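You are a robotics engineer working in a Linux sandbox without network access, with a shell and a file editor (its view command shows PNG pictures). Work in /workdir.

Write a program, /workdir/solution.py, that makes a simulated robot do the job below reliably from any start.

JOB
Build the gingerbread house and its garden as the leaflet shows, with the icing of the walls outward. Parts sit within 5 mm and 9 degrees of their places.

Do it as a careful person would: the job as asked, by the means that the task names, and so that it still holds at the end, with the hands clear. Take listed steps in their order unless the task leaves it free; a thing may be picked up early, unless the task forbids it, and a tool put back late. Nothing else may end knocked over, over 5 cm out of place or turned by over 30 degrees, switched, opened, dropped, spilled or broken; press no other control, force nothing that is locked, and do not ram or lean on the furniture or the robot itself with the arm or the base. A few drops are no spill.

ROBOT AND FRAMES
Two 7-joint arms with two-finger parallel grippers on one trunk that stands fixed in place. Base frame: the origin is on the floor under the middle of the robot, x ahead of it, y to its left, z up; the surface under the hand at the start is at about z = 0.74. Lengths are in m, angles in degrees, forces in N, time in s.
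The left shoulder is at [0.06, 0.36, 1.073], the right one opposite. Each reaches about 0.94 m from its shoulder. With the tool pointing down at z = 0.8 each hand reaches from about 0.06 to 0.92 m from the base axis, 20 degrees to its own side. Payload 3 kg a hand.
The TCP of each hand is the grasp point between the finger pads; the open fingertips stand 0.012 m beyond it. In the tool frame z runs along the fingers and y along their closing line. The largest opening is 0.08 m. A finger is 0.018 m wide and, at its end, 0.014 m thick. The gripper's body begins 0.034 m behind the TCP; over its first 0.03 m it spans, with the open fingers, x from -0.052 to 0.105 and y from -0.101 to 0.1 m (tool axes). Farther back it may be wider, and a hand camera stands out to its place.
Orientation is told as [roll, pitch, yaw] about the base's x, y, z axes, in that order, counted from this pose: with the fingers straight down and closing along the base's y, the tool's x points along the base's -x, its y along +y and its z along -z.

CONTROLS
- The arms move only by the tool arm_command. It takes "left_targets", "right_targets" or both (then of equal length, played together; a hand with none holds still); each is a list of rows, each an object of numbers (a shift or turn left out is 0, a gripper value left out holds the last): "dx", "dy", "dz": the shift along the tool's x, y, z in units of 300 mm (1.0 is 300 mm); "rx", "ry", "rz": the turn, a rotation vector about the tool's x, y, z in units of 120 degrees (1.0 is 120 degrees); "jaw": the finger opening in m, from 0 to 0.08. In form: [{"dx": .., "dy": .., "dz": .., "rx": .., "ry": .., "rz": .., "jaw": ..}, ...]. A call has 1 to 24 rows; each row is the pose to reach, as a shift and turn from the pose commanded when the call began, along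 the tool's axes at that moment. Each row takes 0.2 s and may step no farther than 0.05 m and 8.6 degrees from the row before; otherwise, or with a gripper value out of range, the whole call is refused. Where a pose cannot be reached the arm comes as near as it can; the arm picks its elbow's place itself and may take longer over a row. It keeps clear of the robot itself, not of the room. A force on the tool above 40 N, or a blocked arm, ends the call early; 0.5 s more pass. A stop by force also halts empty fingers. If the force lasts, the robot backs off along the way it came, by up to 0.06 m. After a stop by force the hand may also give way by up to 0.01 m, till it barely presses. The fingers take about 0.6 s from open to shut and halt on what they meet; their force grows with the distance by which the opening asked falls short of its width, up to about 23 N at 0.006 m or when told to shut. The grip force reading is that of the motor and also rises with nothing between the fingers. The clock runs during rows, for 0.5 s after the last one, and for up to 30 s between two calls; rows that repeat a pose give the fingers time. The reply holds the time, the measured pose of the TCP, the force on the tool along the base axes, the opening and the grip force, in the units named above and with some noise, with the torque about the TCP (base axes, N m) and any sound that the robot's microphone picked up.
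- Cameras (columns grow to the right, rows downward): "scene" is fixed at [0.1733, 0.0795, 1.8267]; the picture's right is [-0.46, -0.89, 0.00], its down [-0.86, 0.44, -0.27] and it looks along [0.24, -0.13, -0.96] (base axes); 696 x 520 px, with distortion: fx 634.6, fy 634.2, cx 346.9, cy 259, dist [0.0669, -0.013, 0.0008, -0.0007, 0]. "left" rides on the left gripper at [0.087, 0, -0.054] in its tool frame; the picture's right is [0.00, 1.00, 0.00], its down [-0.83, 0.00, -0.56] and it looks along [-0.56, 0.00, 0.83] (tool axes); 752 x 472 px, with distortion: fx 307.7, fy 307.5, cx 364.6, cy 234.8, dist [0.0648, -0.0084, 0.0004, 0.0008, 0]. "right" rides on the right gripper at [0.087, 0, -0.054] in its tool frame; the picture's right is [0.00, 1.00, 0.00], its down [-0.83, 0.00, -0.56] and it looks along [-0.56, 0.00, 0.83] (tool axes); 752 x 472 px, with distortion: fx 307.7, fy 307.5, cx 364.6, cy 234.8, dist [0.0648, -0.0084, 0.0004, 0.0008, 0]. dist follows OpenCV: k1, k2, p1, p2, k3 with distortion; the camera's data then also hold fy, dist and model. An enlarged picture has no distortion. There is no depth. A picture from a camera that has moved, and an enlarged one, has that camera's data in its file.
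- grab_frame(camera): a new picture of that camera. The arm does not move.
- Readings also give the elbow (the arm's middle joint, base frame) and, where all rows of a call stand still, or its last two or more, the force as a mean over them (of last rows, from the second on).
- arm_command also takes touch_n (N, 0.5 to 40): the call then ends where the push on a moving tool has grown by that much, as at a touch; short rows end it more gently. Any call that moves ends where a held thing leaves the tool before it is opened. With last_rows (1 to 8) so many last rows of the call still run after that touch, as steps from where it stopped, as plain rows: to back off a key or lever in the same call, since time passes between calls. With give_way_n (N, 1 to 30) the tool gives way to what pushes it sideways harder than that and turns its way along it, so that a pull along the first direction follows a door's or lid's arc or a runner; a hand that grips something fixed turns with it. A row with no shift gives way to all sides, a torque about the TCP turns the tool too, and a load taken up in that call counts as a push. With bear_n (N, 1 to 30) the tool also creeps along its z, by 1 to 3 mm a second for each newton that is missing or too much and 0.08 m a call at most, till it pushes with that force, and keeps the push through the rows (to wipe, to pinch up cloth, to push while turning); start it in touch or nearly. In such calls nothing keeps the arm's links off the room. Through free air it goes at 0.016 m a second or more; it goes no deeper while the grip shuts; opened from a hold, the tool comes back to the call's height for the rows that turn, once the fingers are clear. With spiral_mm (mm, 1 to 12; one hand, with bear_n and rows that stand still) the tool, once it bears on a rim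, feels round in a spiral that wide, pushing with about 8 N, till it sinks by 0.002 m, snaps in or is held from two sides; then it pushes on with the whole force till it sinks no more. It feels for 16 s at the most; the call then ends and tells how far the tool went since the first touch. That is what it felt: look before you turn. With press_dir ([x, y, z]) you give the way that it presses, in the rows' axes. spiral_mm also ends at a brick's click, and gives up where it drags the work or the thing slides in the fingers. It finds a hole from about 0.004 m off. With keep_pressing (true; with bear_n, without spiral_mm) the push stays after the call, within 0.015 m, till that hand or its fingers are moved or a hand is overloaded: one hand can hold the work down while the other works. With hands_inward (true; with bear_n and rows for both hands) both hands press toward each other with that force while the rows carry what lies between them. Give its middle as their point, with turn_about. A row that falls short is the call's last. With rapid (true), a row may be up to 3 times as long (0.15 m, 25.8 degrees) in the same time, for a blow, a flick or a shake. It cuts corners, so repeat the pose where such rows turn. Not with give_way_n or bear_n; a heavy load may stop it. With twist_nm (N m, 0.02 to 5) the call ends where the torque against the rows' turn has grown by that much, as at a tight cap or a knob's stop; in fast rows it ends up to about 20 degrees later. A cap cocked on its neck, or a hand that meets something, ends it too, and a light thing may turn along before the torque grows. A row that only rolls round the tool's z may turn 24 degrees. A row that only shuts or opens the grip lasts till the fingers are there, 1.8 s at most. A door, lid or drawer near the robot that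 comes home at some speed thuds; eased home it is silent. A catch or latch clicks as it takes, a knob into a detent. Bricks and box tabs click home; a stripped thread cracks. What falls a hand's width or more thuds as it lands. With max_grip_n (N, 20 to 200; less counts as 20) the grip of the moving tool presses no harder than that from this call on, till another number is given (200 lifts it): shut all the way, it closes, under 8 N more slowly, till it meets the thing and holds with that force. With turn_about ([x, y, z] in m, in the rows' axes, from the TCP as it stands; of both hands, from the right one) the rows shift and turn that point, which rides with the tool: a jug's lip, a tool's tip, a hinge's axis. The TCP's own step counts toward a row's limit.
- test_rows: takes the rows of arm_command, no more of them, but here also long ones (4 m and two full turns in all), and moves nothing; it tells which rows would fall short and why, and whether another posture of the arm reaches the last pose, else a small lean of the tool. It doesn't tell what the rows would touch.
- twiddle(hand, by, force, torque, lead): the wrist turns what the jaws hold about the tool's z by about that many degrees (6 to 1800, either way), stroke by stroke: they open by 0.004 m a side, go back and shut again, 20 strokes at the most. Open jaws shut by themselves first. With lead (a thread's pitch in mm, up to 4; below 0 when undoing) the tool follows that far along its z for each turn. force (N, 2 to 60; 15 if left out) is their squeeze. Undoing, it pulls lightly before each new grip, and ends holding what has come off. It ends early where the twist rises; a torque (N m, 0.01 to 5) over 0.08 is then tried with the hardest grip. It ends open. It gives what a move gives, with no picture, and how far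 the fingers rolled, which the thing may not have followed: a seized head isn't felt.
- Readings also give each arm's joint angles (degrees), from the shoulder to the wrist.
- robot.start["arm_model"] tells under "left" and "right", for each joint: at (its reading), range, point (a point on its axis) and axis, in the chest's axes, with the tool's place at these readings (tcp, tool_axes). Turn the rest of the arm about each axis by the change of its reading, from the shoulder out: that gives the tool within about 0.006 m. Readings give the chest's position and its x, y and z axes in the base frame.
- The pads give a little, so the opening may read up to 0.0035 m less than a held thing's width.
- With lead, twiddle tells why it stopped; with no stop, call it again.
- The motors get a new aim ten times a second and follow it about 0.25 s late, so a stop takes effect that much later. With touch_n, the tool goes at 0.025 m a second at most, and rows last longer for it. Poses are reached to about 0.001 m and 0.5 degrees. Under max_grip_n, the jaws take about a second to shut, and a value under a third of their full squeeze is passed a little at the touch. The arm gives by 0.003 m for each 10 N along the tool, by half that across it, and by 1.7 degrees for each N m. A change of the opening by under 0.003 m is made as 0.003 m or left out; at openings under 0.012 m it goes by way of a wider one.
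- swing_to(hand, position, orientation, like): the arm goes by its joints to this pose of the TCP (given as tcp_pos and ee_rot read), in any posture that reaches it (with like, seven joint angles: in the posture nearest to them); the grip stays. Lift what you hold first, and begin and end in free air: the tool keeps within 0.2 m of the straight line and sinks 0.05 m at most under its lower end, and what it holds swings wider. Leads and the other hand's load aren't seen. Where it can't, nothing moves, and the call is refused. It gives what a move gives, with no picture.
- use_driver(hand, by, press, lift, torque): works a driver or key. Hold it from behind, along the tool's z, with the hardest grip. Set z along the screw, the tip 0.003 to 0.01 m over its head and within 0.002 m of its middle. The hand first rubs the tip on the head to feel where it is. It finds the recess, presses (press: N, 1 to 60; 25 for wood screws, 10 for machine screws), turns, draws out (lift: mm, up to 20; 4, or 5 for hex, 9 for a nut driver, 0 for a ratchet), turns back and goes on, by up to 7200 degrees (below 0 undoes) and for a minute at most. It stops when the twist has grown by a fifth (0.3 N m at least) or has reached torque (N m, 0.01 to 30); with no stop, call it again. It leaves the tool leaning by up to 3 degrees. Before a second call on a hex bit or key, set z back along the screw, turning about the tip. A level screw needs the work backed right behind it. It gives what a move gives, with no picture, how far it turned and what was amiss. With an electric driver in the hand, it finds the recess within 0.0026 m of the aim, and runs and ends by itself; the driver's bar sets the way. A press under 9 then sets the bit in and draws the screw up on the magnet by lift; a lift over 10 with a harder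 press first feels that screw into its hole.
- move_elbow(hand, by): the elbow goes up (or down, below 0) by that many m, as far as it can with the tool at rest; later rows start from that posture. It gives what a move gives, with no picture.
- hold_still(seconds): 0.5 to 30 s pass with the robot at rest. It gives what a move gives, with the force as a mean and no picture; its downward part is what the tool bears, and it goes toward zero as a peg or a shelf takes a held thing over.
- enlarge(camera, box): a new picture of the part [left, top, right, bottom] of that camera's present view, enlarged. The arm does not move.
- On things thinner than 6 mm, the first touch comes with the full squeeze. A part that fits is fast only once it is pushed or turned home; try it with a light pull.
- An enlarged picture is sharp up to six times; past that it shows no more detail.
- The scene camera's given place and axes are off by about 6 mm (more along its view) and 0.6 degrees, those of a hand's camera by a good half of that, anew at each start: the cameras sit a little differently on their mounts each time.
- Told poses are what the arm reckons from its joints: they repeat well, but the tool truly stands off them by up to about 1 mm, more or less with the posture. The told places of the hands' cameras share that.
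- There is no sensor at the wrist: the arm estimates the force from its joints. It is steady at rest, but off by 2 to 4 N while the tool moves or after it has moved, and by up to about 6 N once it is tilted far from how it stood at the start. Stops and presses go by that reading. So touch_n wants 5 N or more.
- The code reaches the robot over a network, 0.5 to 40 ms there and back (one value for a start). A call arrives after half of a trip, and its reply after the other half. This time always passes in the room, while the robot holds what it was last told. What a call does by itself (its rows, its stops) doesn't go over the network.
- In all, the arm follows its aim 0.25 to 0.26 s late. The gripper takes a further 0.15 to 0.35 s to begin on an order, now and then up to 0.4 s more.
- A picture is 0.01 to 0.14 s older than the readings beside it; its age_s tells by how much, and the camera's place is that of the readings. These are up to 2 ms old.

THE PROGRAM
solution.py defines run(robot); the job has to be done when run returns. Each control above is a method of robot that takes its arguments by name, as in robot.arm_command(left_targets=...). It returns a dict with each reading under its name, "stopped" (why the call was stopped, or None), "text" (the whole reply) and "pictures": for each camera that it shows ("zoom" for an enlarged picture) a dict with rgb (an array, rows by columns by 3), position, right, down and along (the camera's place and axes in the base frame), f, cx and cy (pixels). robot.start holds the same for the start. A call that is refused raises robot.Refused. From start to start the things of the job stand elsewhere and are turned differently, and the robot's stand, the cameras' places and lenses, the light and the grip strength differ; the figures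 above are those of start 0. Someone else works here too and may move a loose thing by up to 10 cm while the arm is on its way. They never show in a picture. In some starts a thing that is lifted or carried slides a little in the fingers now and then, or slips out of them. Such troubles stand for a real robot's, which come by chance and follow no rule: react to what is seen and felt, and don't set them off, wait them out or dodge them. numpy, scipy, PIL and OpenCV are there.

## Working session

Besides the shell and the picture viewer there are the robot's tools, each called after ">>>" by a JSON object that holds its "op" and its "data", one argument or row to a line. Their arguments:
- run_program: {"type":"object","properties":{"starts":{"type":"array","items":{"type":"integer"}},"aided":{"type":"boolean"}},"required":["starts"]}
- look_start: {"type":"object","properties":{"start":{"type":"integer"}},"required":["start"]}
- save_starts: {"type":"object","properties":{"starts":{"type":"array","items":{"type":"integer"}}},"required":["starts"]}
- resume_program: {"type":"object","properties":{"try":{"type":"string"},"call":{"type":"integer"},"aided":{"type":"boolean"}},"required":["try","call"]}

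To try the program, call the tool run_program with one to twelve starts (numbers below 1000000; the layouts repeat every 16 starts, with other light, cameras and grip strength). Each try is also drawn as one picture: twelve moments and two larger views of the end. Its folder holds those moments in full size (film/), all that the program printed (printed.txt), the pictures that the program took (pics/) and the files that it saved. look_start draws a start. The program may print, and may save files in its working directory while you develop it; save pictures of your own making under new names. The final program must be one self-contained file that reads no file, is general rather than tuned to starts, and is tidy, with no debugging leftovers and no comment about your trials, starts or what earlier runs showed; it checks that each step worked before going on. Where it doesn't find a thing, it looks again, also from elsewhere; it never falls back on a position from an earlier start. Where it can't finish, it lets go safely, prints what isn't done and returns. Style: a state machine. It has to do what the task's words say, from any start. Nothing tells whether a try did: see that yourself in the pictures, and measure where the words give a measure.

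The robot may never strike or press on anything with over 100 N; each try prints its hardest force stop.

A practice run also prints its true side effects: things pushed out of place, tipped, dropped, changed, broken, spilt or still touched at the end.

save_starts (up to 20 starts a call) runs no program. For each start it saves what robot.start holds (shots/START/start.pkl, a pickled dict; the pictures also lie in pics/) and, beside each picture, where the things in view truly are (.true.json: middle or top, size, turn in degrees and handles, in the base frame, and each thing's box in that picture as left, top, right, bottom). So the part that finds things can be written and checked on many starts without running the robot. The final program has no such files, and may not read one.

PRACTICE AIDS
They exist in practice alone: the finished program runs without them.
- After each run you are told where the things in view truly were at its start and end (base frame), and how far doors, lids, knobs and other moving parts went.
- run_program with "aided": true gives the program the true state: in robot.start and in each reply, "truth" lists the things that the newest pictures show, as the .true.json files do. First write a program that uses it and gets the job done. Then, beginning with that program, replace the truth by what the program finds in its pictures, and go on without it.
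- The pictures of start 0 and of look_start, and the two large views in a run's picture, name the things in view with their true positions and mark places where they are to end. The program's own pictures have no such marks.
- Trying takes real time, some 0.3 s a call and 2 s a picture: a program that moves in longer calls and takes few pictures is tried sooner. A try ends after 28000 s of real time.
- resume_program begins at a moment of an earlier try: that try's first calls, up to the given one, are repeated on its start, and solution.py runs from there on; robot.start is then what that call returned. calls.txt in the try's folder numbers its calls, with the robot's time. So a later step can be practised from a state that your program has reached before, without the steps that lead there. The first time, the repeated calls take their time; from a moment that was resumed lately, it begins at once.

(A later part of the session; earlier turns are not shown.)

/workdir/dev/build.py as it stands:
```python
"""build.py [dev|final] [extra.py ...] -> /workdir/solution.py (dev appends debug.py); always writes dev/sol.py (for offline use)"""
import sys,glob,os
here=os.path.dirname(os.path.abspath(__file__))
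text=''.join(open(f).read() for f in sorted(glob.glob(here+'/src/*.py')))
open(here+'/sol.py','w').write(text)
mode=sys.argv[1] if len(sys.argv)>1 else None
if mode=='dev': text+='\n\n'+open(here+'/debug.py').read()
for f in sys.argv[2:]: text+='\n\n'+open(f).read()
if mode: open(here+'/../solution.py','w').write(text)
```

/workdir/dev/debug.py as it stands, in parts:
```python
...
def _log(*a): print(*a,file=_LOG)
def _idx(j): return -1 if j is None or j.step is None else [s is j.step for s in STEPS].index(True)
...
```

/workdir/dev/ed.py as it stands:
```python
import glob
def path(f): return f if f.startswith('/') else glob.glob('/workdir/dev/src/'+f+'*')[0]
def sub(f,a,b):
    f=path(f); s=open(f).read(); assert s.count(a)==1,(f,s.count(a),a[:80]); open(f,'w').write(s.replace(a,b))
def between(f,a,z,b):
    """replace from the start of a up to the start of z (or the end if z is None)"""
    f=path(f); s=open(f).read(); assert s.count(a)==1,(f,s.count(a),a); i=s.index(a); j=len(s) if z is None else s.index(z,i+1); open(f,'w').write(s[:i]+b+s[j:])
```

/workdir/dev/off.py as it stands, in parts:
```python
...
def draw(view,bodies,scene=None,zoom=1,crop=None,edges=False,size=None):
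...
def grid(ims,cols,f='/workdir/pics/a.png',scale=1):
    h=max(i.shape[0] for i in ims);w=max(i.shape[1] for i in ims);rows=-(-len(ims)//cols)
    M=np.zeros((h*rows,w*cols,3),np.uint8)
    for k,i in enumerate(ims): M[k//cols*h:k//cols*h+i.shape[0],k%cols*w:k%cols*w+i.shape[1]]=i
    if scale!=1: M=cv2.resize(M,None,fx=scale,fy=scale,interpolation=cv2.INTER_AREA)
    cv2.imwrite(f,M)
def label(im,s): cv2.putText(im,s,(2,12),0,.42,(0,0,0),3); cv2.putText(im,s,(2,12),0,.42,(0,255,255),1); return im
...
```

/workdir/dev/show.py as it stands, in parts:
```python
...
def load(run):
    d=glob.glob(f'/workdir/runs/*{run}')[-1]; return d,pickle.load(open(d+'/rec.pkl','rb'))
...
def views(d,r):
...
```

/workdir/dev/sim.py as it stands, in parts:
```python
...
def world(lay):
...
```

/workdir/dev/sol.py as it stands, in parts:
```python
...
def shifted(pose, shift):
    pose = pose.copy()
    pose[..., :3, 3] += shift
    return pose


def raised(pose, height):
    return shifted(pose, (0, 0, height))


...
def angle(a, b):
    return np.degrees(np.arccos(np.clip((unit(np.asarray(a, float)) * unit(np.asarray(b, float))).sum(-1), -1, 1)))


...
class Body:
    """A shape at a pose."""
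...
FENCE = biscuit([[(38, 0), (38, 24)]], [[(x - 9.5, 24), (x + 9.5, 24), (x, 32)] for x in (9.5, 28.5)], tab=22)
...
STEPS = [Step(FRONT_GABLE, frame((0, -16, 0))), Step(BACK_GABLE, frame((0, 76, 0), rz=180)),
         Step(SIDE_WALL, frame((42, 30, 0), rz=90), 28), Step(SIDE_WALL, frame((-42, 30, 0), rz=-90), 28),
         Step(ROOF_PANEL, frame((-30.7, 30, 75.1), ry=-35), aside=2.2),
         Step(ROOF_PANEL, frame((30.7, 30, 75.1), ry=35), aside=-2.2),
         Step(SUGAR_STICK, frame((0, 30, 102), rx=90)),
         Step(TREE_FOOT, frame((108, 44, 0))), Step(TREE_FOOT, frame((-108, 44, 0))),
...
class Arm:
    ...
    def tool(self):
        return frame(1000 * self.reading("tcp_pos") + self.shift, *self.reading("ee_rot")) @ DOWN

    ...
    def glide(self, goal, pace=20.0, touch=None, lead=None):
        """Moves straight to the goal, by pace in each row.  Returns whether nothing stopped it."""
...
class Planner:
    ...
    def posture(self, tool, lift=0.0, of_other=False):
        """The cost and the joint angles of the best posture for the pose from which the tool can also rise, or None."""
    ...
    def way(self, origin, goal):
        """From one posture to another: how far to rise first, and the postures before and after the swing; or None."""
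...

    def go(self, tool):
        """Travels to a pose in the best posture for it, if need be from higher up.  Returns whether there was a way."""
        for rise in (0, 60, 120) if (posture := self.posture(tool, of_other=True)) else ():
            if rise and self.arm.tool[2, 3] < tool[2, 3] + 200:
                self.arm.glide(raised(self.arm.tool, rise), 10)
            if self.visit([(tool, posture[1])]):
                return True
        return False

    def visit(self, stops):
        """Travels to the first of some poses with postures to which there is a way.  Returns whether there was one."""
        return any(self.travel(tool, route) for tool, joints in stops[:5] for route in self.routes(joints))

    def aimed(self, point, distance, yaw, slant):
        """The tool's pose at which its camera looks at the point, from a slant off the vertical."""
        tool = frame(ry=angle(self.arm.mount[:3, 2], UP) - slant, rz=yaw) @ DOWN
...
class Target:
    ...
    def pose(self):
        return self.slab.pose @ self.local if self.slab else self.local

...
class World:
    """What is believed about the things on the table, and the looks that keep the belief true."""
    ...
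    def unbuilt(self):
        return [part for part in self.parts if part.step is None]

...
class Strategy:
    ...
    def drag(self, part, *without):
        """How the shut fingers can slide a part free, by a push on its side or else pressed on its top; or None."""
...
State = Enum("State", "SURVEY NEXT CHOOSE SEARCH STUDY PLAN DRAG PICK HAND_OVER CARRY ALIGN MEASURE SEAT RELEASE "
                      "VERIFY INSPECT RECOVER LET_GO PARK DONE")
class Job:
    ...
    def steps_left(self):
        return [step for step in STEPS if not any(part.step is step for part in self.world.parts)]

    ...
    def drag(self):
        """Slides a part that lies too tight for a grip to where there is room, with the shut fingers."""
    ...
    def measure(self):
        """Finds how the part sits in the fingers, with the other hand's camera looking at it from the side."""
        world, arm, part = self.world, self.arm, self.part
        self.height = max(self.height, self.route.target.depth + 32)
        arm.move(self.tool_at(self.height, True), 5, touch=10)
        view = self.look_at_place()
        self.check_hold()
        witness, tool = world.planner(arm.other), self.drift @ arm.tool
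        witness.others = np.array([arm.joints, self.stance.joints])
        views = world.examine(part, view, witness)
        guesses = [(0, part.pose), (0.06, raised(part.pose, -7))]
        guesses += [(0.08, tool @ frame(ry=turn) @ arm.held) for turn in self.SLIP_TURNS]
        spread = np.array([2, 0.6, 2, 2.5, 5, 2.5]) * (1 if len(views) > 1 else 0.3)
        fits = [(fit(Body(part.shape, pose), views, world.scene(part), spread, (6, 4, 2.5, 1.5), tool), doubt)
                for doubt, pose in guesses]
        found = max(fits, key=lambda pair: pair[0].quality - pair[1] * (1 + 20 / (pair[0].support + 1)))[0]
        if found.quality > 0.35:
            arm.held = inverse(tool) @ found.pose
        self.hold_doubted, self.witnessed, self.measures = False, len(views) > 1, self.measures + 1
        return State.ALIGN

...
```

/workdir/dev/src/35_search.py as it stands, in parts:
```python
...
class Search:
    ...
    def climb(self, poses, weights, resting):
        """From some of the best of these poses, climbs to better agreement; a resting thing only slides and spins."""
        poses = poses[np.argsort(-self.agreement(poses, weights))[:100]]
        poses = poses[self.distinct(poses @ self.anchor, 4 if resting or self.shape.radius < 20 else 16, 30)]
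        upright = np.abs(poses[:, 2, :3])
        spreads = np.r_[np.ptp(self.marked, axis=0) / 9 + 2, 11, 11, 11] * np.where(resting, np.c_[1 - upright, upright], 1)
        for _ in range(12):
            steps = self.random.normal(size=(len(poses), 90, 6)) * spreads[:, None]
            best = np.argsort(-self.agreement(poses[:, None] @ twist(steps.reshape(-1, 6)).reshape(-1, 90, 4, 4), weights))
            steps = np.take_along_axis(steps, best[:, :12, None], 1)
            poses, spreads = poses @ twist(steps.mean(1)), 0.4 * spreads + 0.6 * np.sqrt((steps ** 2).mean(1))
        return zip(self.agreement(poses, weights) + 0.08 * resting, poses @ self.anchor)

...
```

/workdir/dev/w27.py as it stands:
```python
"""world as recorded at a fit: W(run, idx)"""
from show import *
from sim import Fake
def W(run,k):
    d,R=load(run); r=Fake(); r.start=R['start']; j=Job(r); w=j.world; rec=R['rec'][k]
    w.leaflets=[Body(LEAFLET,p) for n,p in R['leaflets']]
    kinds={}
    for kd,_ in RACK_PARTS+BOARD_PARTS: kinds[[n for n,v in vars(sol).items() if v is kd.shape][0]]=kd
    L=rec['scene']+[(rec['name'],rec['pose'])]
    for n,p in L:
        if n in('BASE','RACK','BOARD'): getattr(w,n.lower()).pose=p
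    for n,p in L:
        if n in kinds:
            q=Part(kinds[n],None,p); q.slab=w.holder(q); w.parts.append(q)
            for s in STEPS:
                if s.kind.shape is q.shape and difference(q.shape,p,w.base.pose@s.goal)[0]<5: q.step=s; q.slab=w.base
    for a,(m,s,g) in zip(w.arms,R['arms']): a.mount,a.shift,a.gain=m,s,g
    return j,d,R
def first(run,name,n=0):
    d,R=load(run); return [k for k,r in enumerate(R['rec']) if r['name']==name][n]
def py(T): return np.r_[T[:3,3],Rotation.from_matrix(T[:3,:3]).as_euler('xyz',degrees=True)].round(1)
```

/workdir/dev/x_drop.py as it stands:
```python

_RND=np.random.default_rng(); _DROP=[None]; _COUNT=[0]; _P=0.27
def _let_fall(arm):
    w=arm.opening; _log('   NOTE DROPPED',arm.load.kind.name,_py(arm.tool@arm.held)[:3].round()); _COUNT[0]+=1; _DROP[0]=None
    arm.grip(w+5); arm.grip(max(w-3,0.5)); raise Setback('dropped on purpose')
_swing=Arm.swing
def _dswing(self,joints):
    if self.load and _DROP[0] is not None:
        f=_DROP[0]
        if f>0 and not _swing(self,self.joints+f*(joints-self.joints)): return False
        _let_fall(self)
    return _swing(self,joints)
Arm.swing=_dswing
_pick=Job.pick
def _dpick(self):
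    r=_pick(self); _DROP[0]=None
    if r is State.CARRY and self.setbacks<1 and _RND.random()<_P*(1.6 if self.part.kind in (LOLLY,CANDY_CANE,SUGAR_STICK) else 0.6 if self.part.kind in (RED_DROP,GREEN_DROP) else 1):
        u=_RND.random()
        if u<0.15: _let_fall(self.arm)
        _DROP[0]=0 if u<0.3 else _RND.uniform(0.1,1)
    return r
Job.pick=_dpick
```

```bash
cd /workdir/dev; export OMP_NUM_THREADS=1 OPENBLAS_NUM_THREADS=1; sed -i 's/else 16, 30)\]/else 20, 30)]/' src/35_search.py; cat t36.py; cat > t64.py <<'EOF'
from w27 import *
ims=[]
for run in ('043_start33','041_start92','043_start34','043_start36'):
    d,R=load(run); ks=[k for k,r in enumerate(R['rec']) if r['name']=='FENCE' and r['state'] in('study','verify','measure')]
    for k in ks[:1]+ks[-2:]:
        r=R['rec'][k]; b=Body(FENCE,r['pose'])
        for v in views(d,r)[:2]:
            im=draw(v,[],crop=b,size=200); ims.append(label(im,f"{run[-2:]} #{k} {angle(v.origin-b.centre,-b.pose[:3,1]):.0f}"))
grid(ims,8)
EOF
python t64.py
```

```text
"""survey regression: search for the loose parts in the recorded board views, old and new"""
from w27 import *
import time, sol_old as old
for run in sys.argv[1:]:
    d,R=load(run); ks=[k for k,r in enumerate(R['rec']) if r['state']=='survey' and r['who']=='refine']
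    j,d,R=W(run,ks[-1]); w=j.world; vs=views(d,R['rec'][ks[-1]])
    loose=[p for p in w.parts if any(p.kind is k for k in(ROOF_PANEL,SUGAR_STICK,RED_DROP,GREEN_DROP))]
    loose.sort(key=lambda p:[k.name for k,_ in BOARD_PARTS].index(p.kind.name))
    ref=[(p.kind,p.pose) for p in loose]
    for p in loose: p.pose=p.slab=None
    t=time.process_time(); w.locate(loose,vs,w.board.pose[:3,3]+(-20,25,0)); out=[]
    for p in loose:
        if p.pose is None: out.append('LOST '+p.kind.name); continue
        e=min((difference(p.shape,p.pose,q) for k,q in ref if k is p.kind))
        if e[0]>1.5 or e[1]>4 or p.slab: out.append(f'{p.kind.name} {e[0]:.1f} {e[1]:.0f} {bool(p.slab)}')
    print(run,len(loose),f'{time.process_time()-t:.0f}s',out,flush=True)
```

View /workdir/pics/a.png

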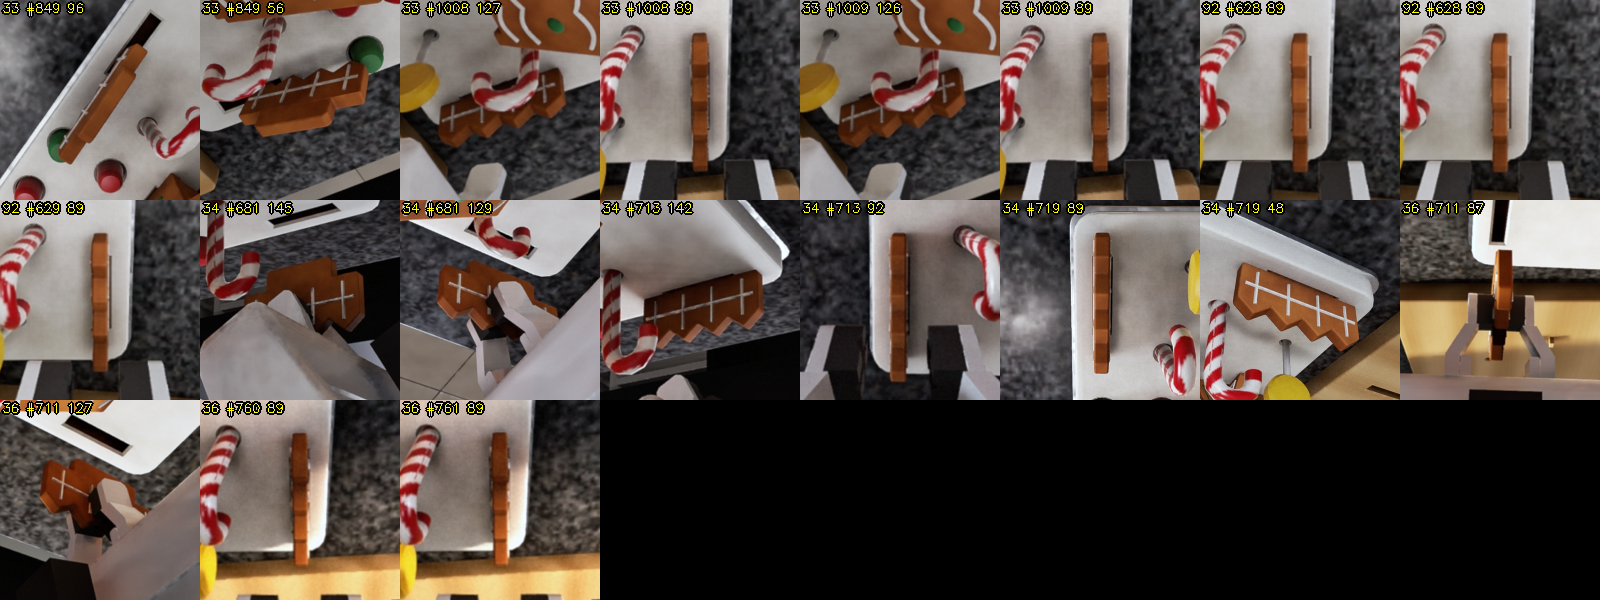

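```bash
cd /workdir/dev; export OMP_NUM_THREADS=1 OPENBLAS_NUM_THREADS=1; python build.py; (python t36.py 041_start89 041_start90 041_start92 041_start93 041_start96 041_start97 > e0.txt 2>&1 & python t36.py 041_start99 041_start101 041_start102 041_start103 041_start104 041_start107 > e1.txt 2>&1; wait); cat e0.txt e1.txt | cut -c1-200
```

```text
041_start89 7 32s []
041_start90 7 32s []
041_start92 7 30s []
041_start93 7 31s []
041_start96 7 29s []
041_start97 7 30s []
041_start99 7 32s []
041_start101 7 31s []
041_start102 7 30s []
041_start103 7 35s ['red gumdrop 0.4 5 False']
041_start104 7 29s []
041_start107 7 31s []
```

```bash
cd /workdir/dev; export OMP_NUM_THREADS=1 OPENBLAS_NUM_THREADS=1; cat > t64.py <<'EOF'
from w27 import *
ims=[]
for run in ('041_start89','041_start92','041_start96','041_start101'):
    d,R=load(run); ks=[k for k,r in enumerate(R['rec']) if r['name']=='FENCE' and r['state'] in('survey','inspect')]
    for k in ks[:1]+ks[-1:]:
        r=R['rec'][k]; b=Body(FENCE,r['pose'])
        for v in views(d,r):
            a=angle(v.origin-b.centre,-b.pose[:3,1])
            if abs(a-90)>12: ims.append(label(draw(v,[],crop=b,size=150),f"{run[-2:]} #{k} {a:.0f}"))
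grid(ims,10)
EOF
python t64.py
```

```text
(no output)
```

View /workdir/pics/a.png

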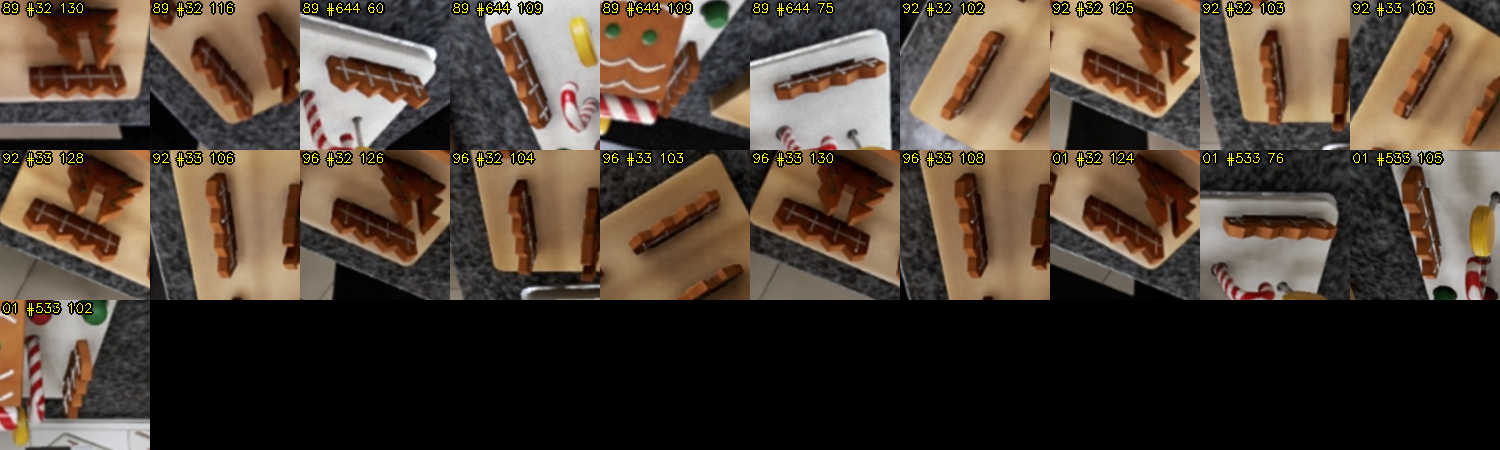

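```bash
cd /workdir/dev; grep -nE "^18 |SETBACK|NOTE|REFUS|STOP" ../runs/043_start33/log.txt | awk -F: '$1>1150' | grep -vE "RECOVER|CHOOSE" | cut -c1-260 | head -50; cat debug.py | head -120
```

```text
1157:   NOTE detour(red gumdrop)
1183:   NOTE DROPPED red gumdrop [ 476. -185.  855.]
1184:   SETBACK dropped on purpose
1209:   NOTE detour(red gumdrop)
1230:   NOTE detour(red gumdrop)
1305:   NOTE DROPPED green gumdrop [ 378. -197.  811.]
1306:   SETBACK dropped on purpose
1357:   NOTE detour(green gumdrop)
1362:   NOTE DROPPED green gumdrop [ 389. -206.  828.]
1363:   SETBACK dropped on purpose
1381:   NOTE detour(green gumdrop)
1431:   NOTE detour(red gumdrop)
1479:18 PLAN call 1424 clock 2434
1481:18 PICK call 1424 clock 2434
1484:18 CARRY call 1435 clock 2455
1485:   NOTE DROPPED fence [363. 202. 866.]
1486:   SETBACK dropped on purpose
1489:18 SEARCH call 1442 clock 2464
1499:18 STUDY call 1452 clock 2478
1502:18 PLAN call 1459 clock 2492
1505:   NOTE chance 
1506:   NOTE detour(fence)
1507:18 PICK call 1459 clock 2492
1510:18 CARRY call 1471 clock 2529
1512:18 ALIGN call 1475 clock 2541
1517:18 SEAT call 1477 clock 2542
1518:18 RELEASE call 1479 clock 2545
1520:18 PLAN call 1482 clock 2548
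1522:18 PICK call 1482 clock 2548
1525:18 CARRY call 1491 clock 2564
1526:   REFUSED 1492 swing_to was refused: it found no way there; nothing moved {'hand': 'left', 'position': [0.535, 0.158, 0.911], 'orientation': [28.98, 3.837, -86.025], 'like': [40.128, 6.497, -20.001, 142.498, -64.788, 13.954, -5.002]} [[56.7, 19.7, -72.1,
1527:   REFUSED 1492 swing_to was refused: it found no way there; nothing moved {'hand': 'left', 'position': [0.549, 0.396, 0.966], 'orientation': [31.139, -8.619, -37.257], 'like': [30.291, -7.04, -35.73, 147.901, -66.511, 22.737, 18.397]} [[56.7, 19.7, -72.1
1528:   REFUSED 1492 swing_to was refused: it found no way there; nothing moved {'hand': 'left', 'position': [0.504, 0.527, 0.963], 'orientation': [31.228, -5.862, -27.174], 'like': [18.679, -10.243, -41.275, 150.54, -70.231, 23.13, 13.655]} [[56.7, 19.7, -72.
1529:   REFUSED 1492 swing_to was refused: it found no way there; nothing moved {'hand': 'left', 'position': [0.589, 0.305, 0.955], 'orientation': [34.48, 0.1, -58.761], 'like': [38.117, 2.085, -32.813, 140.79, -65.762, 20.682, 6.274]} [[56.7, 19.7, -72.1, 153
1530:   REFUSED 1492 swing_to was refused: it found no way there; nothing moved {'hand': 'left', 'position': [0.555, 0.373, 0.938], 'orientation': [17.938, -25.079, -1.347], 'like': [29.924, -1.101, -33.728, 146.801, -65.716, 17.873, 59.511]} [[56.7, 19.7, -72
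1531:   REFUSED 1492 swing_to was refused: it found no way there; nothing moved {'hand': 'left', 'position': [0.535, 0.364, 0.951], 'orientation': [26.982, 14.492, -82.644], 'like': [34.177, -7.212, -37.015, 150.231, -67.287, 20.574, -28.494]} [[56.7, 19.7, -7
1532:   REFUSED 1494 swing_to was refused: it found no way there; nothing moved {'hand': 'left', 'position': [0.534, 0.159, 0.909], 'orientation': [28.937, 4.144, -86.158], 'like': [42.083, 6.689, -21.987, 142.601, -64.9, 13.851, -5.01]} [[57.2, 19.8, -72.5, 1
1533:   REFUSED 1494 swing_to was refused: it found no way there; nothing moved {'hand': 'left', 'position': [0.549, 0.396, 0.966], 'orientation': [31.148, -8.731, -37.311], 'like': [30.541, -6.99, -35.93, 147.851, -66.611, 22.637, 18.547]} [[57.2, 19.8, -72.5
1534:   REFUSED 1494 swing_to was refused: it found no way there; nothing moved {'hand': 'left', 'position': [0.504, 0.526, 0.963], 'orientation': [31.239, -5.971, -27.226], 'like': [18.929, -10.193, -41.475, 150.49, -70.331, 23.03, 13.805]} [[57.2, 19.8, -72.
1535:   REFUSED 1494 swing_to was refused: it found no way there; nothing moved {'hand': 'left', 'position': [0.589, 0.304, 0.956], 'orientation': [34.533, 0.002, -58.824], 'like': [38.367, 2.135, -33.013, 140.74, -65.862, 20.582, 6.424]} [[57.2, 19.8, -72.5, 
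1536:   REFUSED 1494 swing_to was refused: it found no way there; nothing moved {'hand': 'left', 'position': [0.555, 0.372, 0.938], 'orientation': [17.882, -25.173, -1.377], 'like': [30.174, -1.051, -33.928, 146.751, -65.816, 17.773, 59.661]} [[57.2, 19.8, -72
1537:   REFUSED 1494 swing_to was refused: it found no way there; nothing moved {'hand': 'left', 'position': [0.536, 0.363, 0.951], 'orientation': [27.06, 14.413, -82.674], 'like': [34.427, -7.162, -37.215, 150.181, -67.387, 20.474, -28.344]} [[57.2, 19.8, -72
1538:   REFUSED 1495 swing_to was refused: it found no way there; nothing moved {'hand': 'left', 'position': [0.513, 0.114, 0.921], 'orientation': [32.177, -2.613, -91.339], 'like': [56.203, 6.446, -33.935, 142.461, -77.659, 6.016, 8.811]} [[85.1, 13.3, -96.5,
1539:   REFUSED 1495 swing_to was refused: it found no way there; nothing moved {'hand': 'left', 'position': [0.569, 0.362, 0.997], 'orientation': [33.082, -18.563, -39.692], 'like': [44.491, -10.24, -47.93, 145.851, -77.611, 19.337, 31.047]} [[85.1, 13.3, -96
1540:   REFUSED 1495 swing_to was refused: it found no way there; nothing moved {'hand': 'left', 'position': [0.532, 0.499, 0.986], 'orientation': [33.136, -15.565, -29.448], 'like': [32.879, -13.443, -53.475, 148.49, -81.331, 19.73, 26.305]} [[85.1, 13.3, -96
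1541:   REFUSED 1495 swing_to was refused: it found no way there; nothing moved {'hand': 'left', 'position': [0.604, 0.267, 0.998], 'orientation': [39.911, -8.709, -61.724], 'like': [52.317, -1.115, -45.013, 138.74, -76.862, 17.282, 18.924]} [[85.1, 13.3, -96.
1542:   REFUSED 1495 swing_to was refused: it found no way there; nothing moved {'hand': 'left', 'position': [0.574, 0.338, 0.974], 'orientation': [13.162, -33.952, -1.155], 'like': [44.124, -4.301, -45.928, 144.751, -76.816, 14.473, 72.161]} [[85.1, 13.3, -96
1543:   REFUSED 1495 swing_to was refused: it found no way there; nothing moved {'hand': 'left', 'position': [0.552, 0.326, 0.979], 'orientation': [34.632, 7.968, -83.319], 'like': [50.123, -10.469, -50.759, 148.173, -79.33, 17.208, -15.007]} [[85.1, 13.3, -96
1544:   REFUSED 1496 swing_to was refused: it found no way there; nothing moved {'hand': 'left', 'position': [0.511, 0.101, 0.939], 'orientation': [34.357, -4.65, -92.166], 'like': [61.453, 4.346, -38.185, 142.111, -81.609, 5.966, 13.211]} [[95.6, 9.1, -105.0,
1545:   REFUSED 1496 swing_to was refused: it found no way there; nothing moved {'hand': 'left', 'position': [0.572, 0.35, 1.006], 'orientation': [33.183, -21.799, -40.249], 'like': [49.741, -12.34, -52.18, 145.501, -81.561, 19.287, 35.447]} [[95.6, 9.1, -105.
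# ---- development only
import pickle, time, traceback, sys, warnings
warnings.filterwarnings('ignore',message='Gimbal')
_LOG=open('log.txt','w',buffering=1); _REC=[]; _VIEWS={}; _N=[0]; _JOB=[None]; _TRUTH=[[]]; _STATE=['']
_NAMES={id(v):k for k,v in list(globals().items()) if isinstance(v,Shape)}
np.set_printoptions(precision=1,suppress=True,linewidth=200)
def _py(T): return np.r_[T[:3,3],Rotation.from_matrix(T[:3,:3]).as_euler('xyz',degrees=True)]
def _log(*a): print(*a,file=_LOG)
def _idx(j): return -1 if j is None or j.step is None else [s is j.step for s in STEPS].index(True)
def _pack(bs): return [(_NAMES[id(b.shape)],b.pose.copy()) for b in bs]
_sq=Shape.squashed; _KEEP=[]
def _squashed(self,axis,ratio):
    n=_sq(self,axis,ratio); _NAMES[id(n)]=_NAMES[id(self)]; _KEEP.append(n); n.sq=(axis.copy(),ratio); return n
Shape.squashed=_squashed
_call=Rig.call
def _rcall(self,control,**kw):
    _N[0]+=1
    try: r=_call(self,control,**kw)
    except Setback as e:
        _N[0]-=1; _log('   REFUSED',_N[0],str(e)[:100],{k:np.round(v,3).tolist() if k!='hand' else v for k,v in kw.items() if 'targets' not in k},[a.joints.tolist() for a in self.arms]); raise
    if r.get('truth'): _TRUTH[0]=r['truth']
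    if r.get('stopped'): _log('   STOP',_N[0],control,r['stopped'][:200].replace('stopped in row','row'),[np.round(r[h+'_wrist_force'],1) for h in('left','right')])
    snd=[l for l in r.get('text','').split('\n') if 'sound' in l.lower() or 'heard' in l.lower()]
    if snd: _log('   SOUND',_N[0],snd)
    return r
Rig.call=_rcall
_look=Arm.look
def _alook(self,*a,**k):
    v=_look(self,*a,**k); v.n=_N[0]; v.arm=self; v.truth=_TRUTH[0]; return v
Arm.look=_alook
_fit=fit
def fit(body,views,scene,*a,**k):
    f=_fit(body,views,scene,*a,**k); who=sys._getframe(1).f_code.co_name
    if who=='refine': _RF.append(f); return f
    if who=='fit_either': who=sys._getframe(2).f_code.co_name
    if who=='<genexpr>': who='rival'
    if who!='fits' and not (who=='rival' and f.quality<.5): _note(who,body,views,scene,f)
    return f
def _note(who,body,views,scene,f):
    nm=_NAMES[id(body.shape)]; c=moved(f.pose,body.shape.centre)
    _REC.append(dict(who=who,step=_idx(_JOB[0]),state=_STATE[0],name=nm,sq=getattr(body.shape,'sq',None),start=body.pose.copy(),pose=f.pose,q=f.quality,scene=_pack(scene),
        views=[dict(n=v.n,pose=v.pose.copy(),focus=v.focus,middle=v.middle,lens=v.lens,hands=_pack(v.hands),gain=v.arm.gain) for v in views]))
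    P=moved(f.pose,body.shape.corners); mid=(P.min(0)+P.max(0))/2
    tr=[(np.array(t['centre'])*1000-mid,t.get('tilt')) for t in views[-1].truth if 'centre' in t and norm(np.array(t['centre'])*1000-mid)<9 and who!='anchor'][:1]
    _log(f'   #{len(_REC)-1} {who} {nm} v{[v.n for v in views]} q={f.quality:.2f}/{f.last:.2f} s{f.support:.0f} d={offset(body.pose,f.pose)}',*(['T',*tr[0]] if tr else []))
_refine=refine; _RF=[]
def refine(kind,pose,views,scene,floor,again=True):
    _RF.clear(); f=_refine(kind,pose,views,scene,floor,again); _note('refine',Body(kind.shape,pose),views,scene,f)
    _log('      at',_py(f.pose),'rivals',[(round(float(g.quality),2),round(float(angle(g.pose[:3,2],f.pose[:3,2])))) for g in sorted(_RF,key=lambda g:-g.quality) if angle(g.pose[:3,2],f.pose[:3,2])>30][:2]); return f
_face=World.face
def _wface(self,part,views):
    p=part.pose; _face(self,part,views)
    if part.pose is not p: _log('   NOTE FLIPPED',part.kind.name)
World.face=_wface
def _wrap(name):
    m=getattr(Job,name)
    def w(self):
        _JOB[0]=self; _STATE[0]=name; t=time.process_time(); n=_N[0]
        if name!='next': _log(f'{_idx(self)} {name.upper()} call {n} clock {self.world.rig.readings["clock"]:.0f}')
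        try: r=m(self)
        except Setback as e:
            _log('   SETBACK',e); raise
        finally:
            if time.process_time()-t>3: _log(f'   cpu {time.process_time()-t:.1f}')
        if name=='plan' and r is State.PICK:
            p=self.route; _log(f'   {self.part.kind.name} {p.arm.name} cost {p.cost:.1f} w {p.hold.width} hold {_py(p.hold.tool@DOWN)} gap {p.pick.gap} tool {_py(p.pick.tool@DOWN)}')
            if not any(p.hold is h for h in self.part.kind.holds) or p.pick.way[:2].any() or p.relay: _log(f'   NOTE {"chance "*(not any(p.hold is h for h in self.part.kind.holds))}{"lean "*bool(p.pick.way[:2].any())}{"relay"*bool(p.relay)}')
            if not p.target.step: _log(f'   NOTE detour({self.part.kind.name}{" in hole" if p.target.slab else ""})')
        if name=='pick' and r in(State.CARRY,State.HAND_OVER): _log(f'   opening {self.arm.opening:.1f} squeeze {self.arm.squeeze:.0f} width {self.route.hold.width}')
        if name=='carry': _log(f'   cost {self.stance.cost:.1f} gap {self.stance.gap} drop {self.stance.drop} height {self.height} tool {_py(self.stance.tool@DOWN)}')
        if name=='verify': _log('   placed',np.round(difference(self.part.shape,self.part.pose,self.world.base.pose@self.step.goal),1),'short',round(self.short,1))
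        if name=='measure': _log('   held',offset(inverse(self.route.hold.tool),self.arm.held))
        if name=='next' and _idx(self)>=_STOP: return State.PARK
        if r is State.PARK and name!='inspect' and self.step is not None and _SKIP and not (self.arm and self.arm.load):
            _log('   NOTE SKIPPED'); _SKIPS.append(1); self.candidates()[0].step=self.step; self.inspections=9
            if len(_SKIPS)<4 and _idx(self)>5: return State.NEXT
        return r
    setattr(Job,name,w)
_STOP=99; _SKIP=True; _SKIPS=[]; Job.PATIENCE=9
for _s in State:
    if _s is not State.DONE: _wrap(_s.name.lower())
_print=print
def print(*a,**k):
    if k: _print(*a,**k)
    elif 'longer' in str(a[0]): _log('   NOTE',*a)
def run(robot):
    try: Job(robot).run()
    except Exception:
        _log(traceback.format_exc()); _print(traceback.format_exc()[-600:])
    finally:
        j=_JOB[0]; _log('END calls',_N[0],'cpu',round(time.process_time()))
        pickle.dump(dict(rec=_REC,parts=[(p.kind.name,p.pose,p.step is not None) for p in j.world.parts],slabs=_pack([s for s in j.world.slabs if s.pose is not None]),leaflets=_pack(j.world.leaflets),
            arms=[(a.mount,a.shift,a.gain) for a in j.world.arms],start=dict(robot.start),homes=[p.slab is not None for p in j.world.parts]),open('rec.pkl','wb'))

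_drag=Strategy.drag
def _sdrag(self,part,*without):
    d=_drag(self,part,*without)
    if d and sys._getframe(1).f_code.co_name=='drag': _log(f'   NOTE drag({part.kind.name} {d.shift[:2].round()} cost {d.stance.cost:.1f} way {d.stance.way[:2]} tool {_py(d.stance.tool@DOWN)})')
    return d
Strategy.drag=_sdrag
```

```bash
cd /workdir/dev; export OMP_NUM_THREADS=1 OPENBLAS_NUM_THREADS=1; python - <<'EOF'
from ed import *
between('60','    def go(self, tool):','    def visit','''    def go(self, tool):
        """Travels to a pose in the best posture for it; if need be from higher up, and then from farther off the trunk.

        Returns whether there was a way.
        """
        for rise, ahead in ((0, 0), (60, 0), (120, 90)) if (posture := self.posture(tool, of_other=True)) else ():
            if rise and self.arm.tool[2, 3] < tool[2, 3] + 200:
                self.arm.glide(raised(self.arm.tool, rise), 10)
            if ahead and self.arm.tool[0, 3] < 430:
                self.arm.glide(shifted(self.arm.tool, (ahead, 0, 0)), 5, touch=10)
            if self.visit([(tool, posture[1])]):
                return True
        return False

''')
sub('70','guesses = [(0, part.pose), (0.06, raised(part.pose, -7))]','guesses = [(0, part.pose), (0.06, raised(part.pose, -7)), (0.1, raised(part.pose, -14))]')
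D='/workdir/dev/debug.py'
sub(D,"f'   NOTE drag({part.kind.name} ","f'   NOTE {\"drag\" if d.push[2] else \"push\"}({part.kind.name} ")
sub(D,"            if len(_SKIPS)<4 and _idx(self)>5: return State.NEXT","""            for k in {0:(4,5,6),1:(4,5,6),4:(5,6),5:(6,)}.get(_idx(self),()):
                if any(s is STEPS[k] for s in self.steps_left()): [p for p in self.world.unbuilt() if p.kind is STEPS[k].kind][0].step=STEPS[k]
            if len(_SKIPS)<4: return State.NEXT""")
sub(D,"_face=World.face","""_pry=World.pry
def _wpry(self,part):
    _log('   NOTE pry',part.kind.name,part.trace.round()); _pry(self,part); _log('   pried',part.pose is not None)
World.pry=_wpry
_face=World.face""")
sub('/workdir/dev/x_drop.py','_P=0.27','_P=0.45')
sub('/workdir/dev/x_drop.py','1.6 if','1.7 if')
sub('/workdir/dev/x_drop.py','else 0.6 if','else 0.5 if')
EOF
cd ..; python dev/build.py dev dev/x_drop.py 2>&1 | tail -2 || true; ls -la solution.py; tail -5 solution.py | cut -c1-100; cd dev; cp sol.py drop.py sim.py off.py snap/; cd snap; nohup python drop.py 100 900 > ../d0c.txt 2>&1 &
cd /workdir/dev/snap; nohup python drop.py 101 900 > ../d1c.txt 2>&1 &
```

```text
-rw-r--r-- 1 agent agent 147904 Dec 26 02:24 solution.py
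        u=_RND.random()
        if u<0.15: _let_fall(self.arm)
        _DROP[0]=0 if u<0.3 else _RND.uniform(0.1,1)
    return r
Job.pick=_dpick
```

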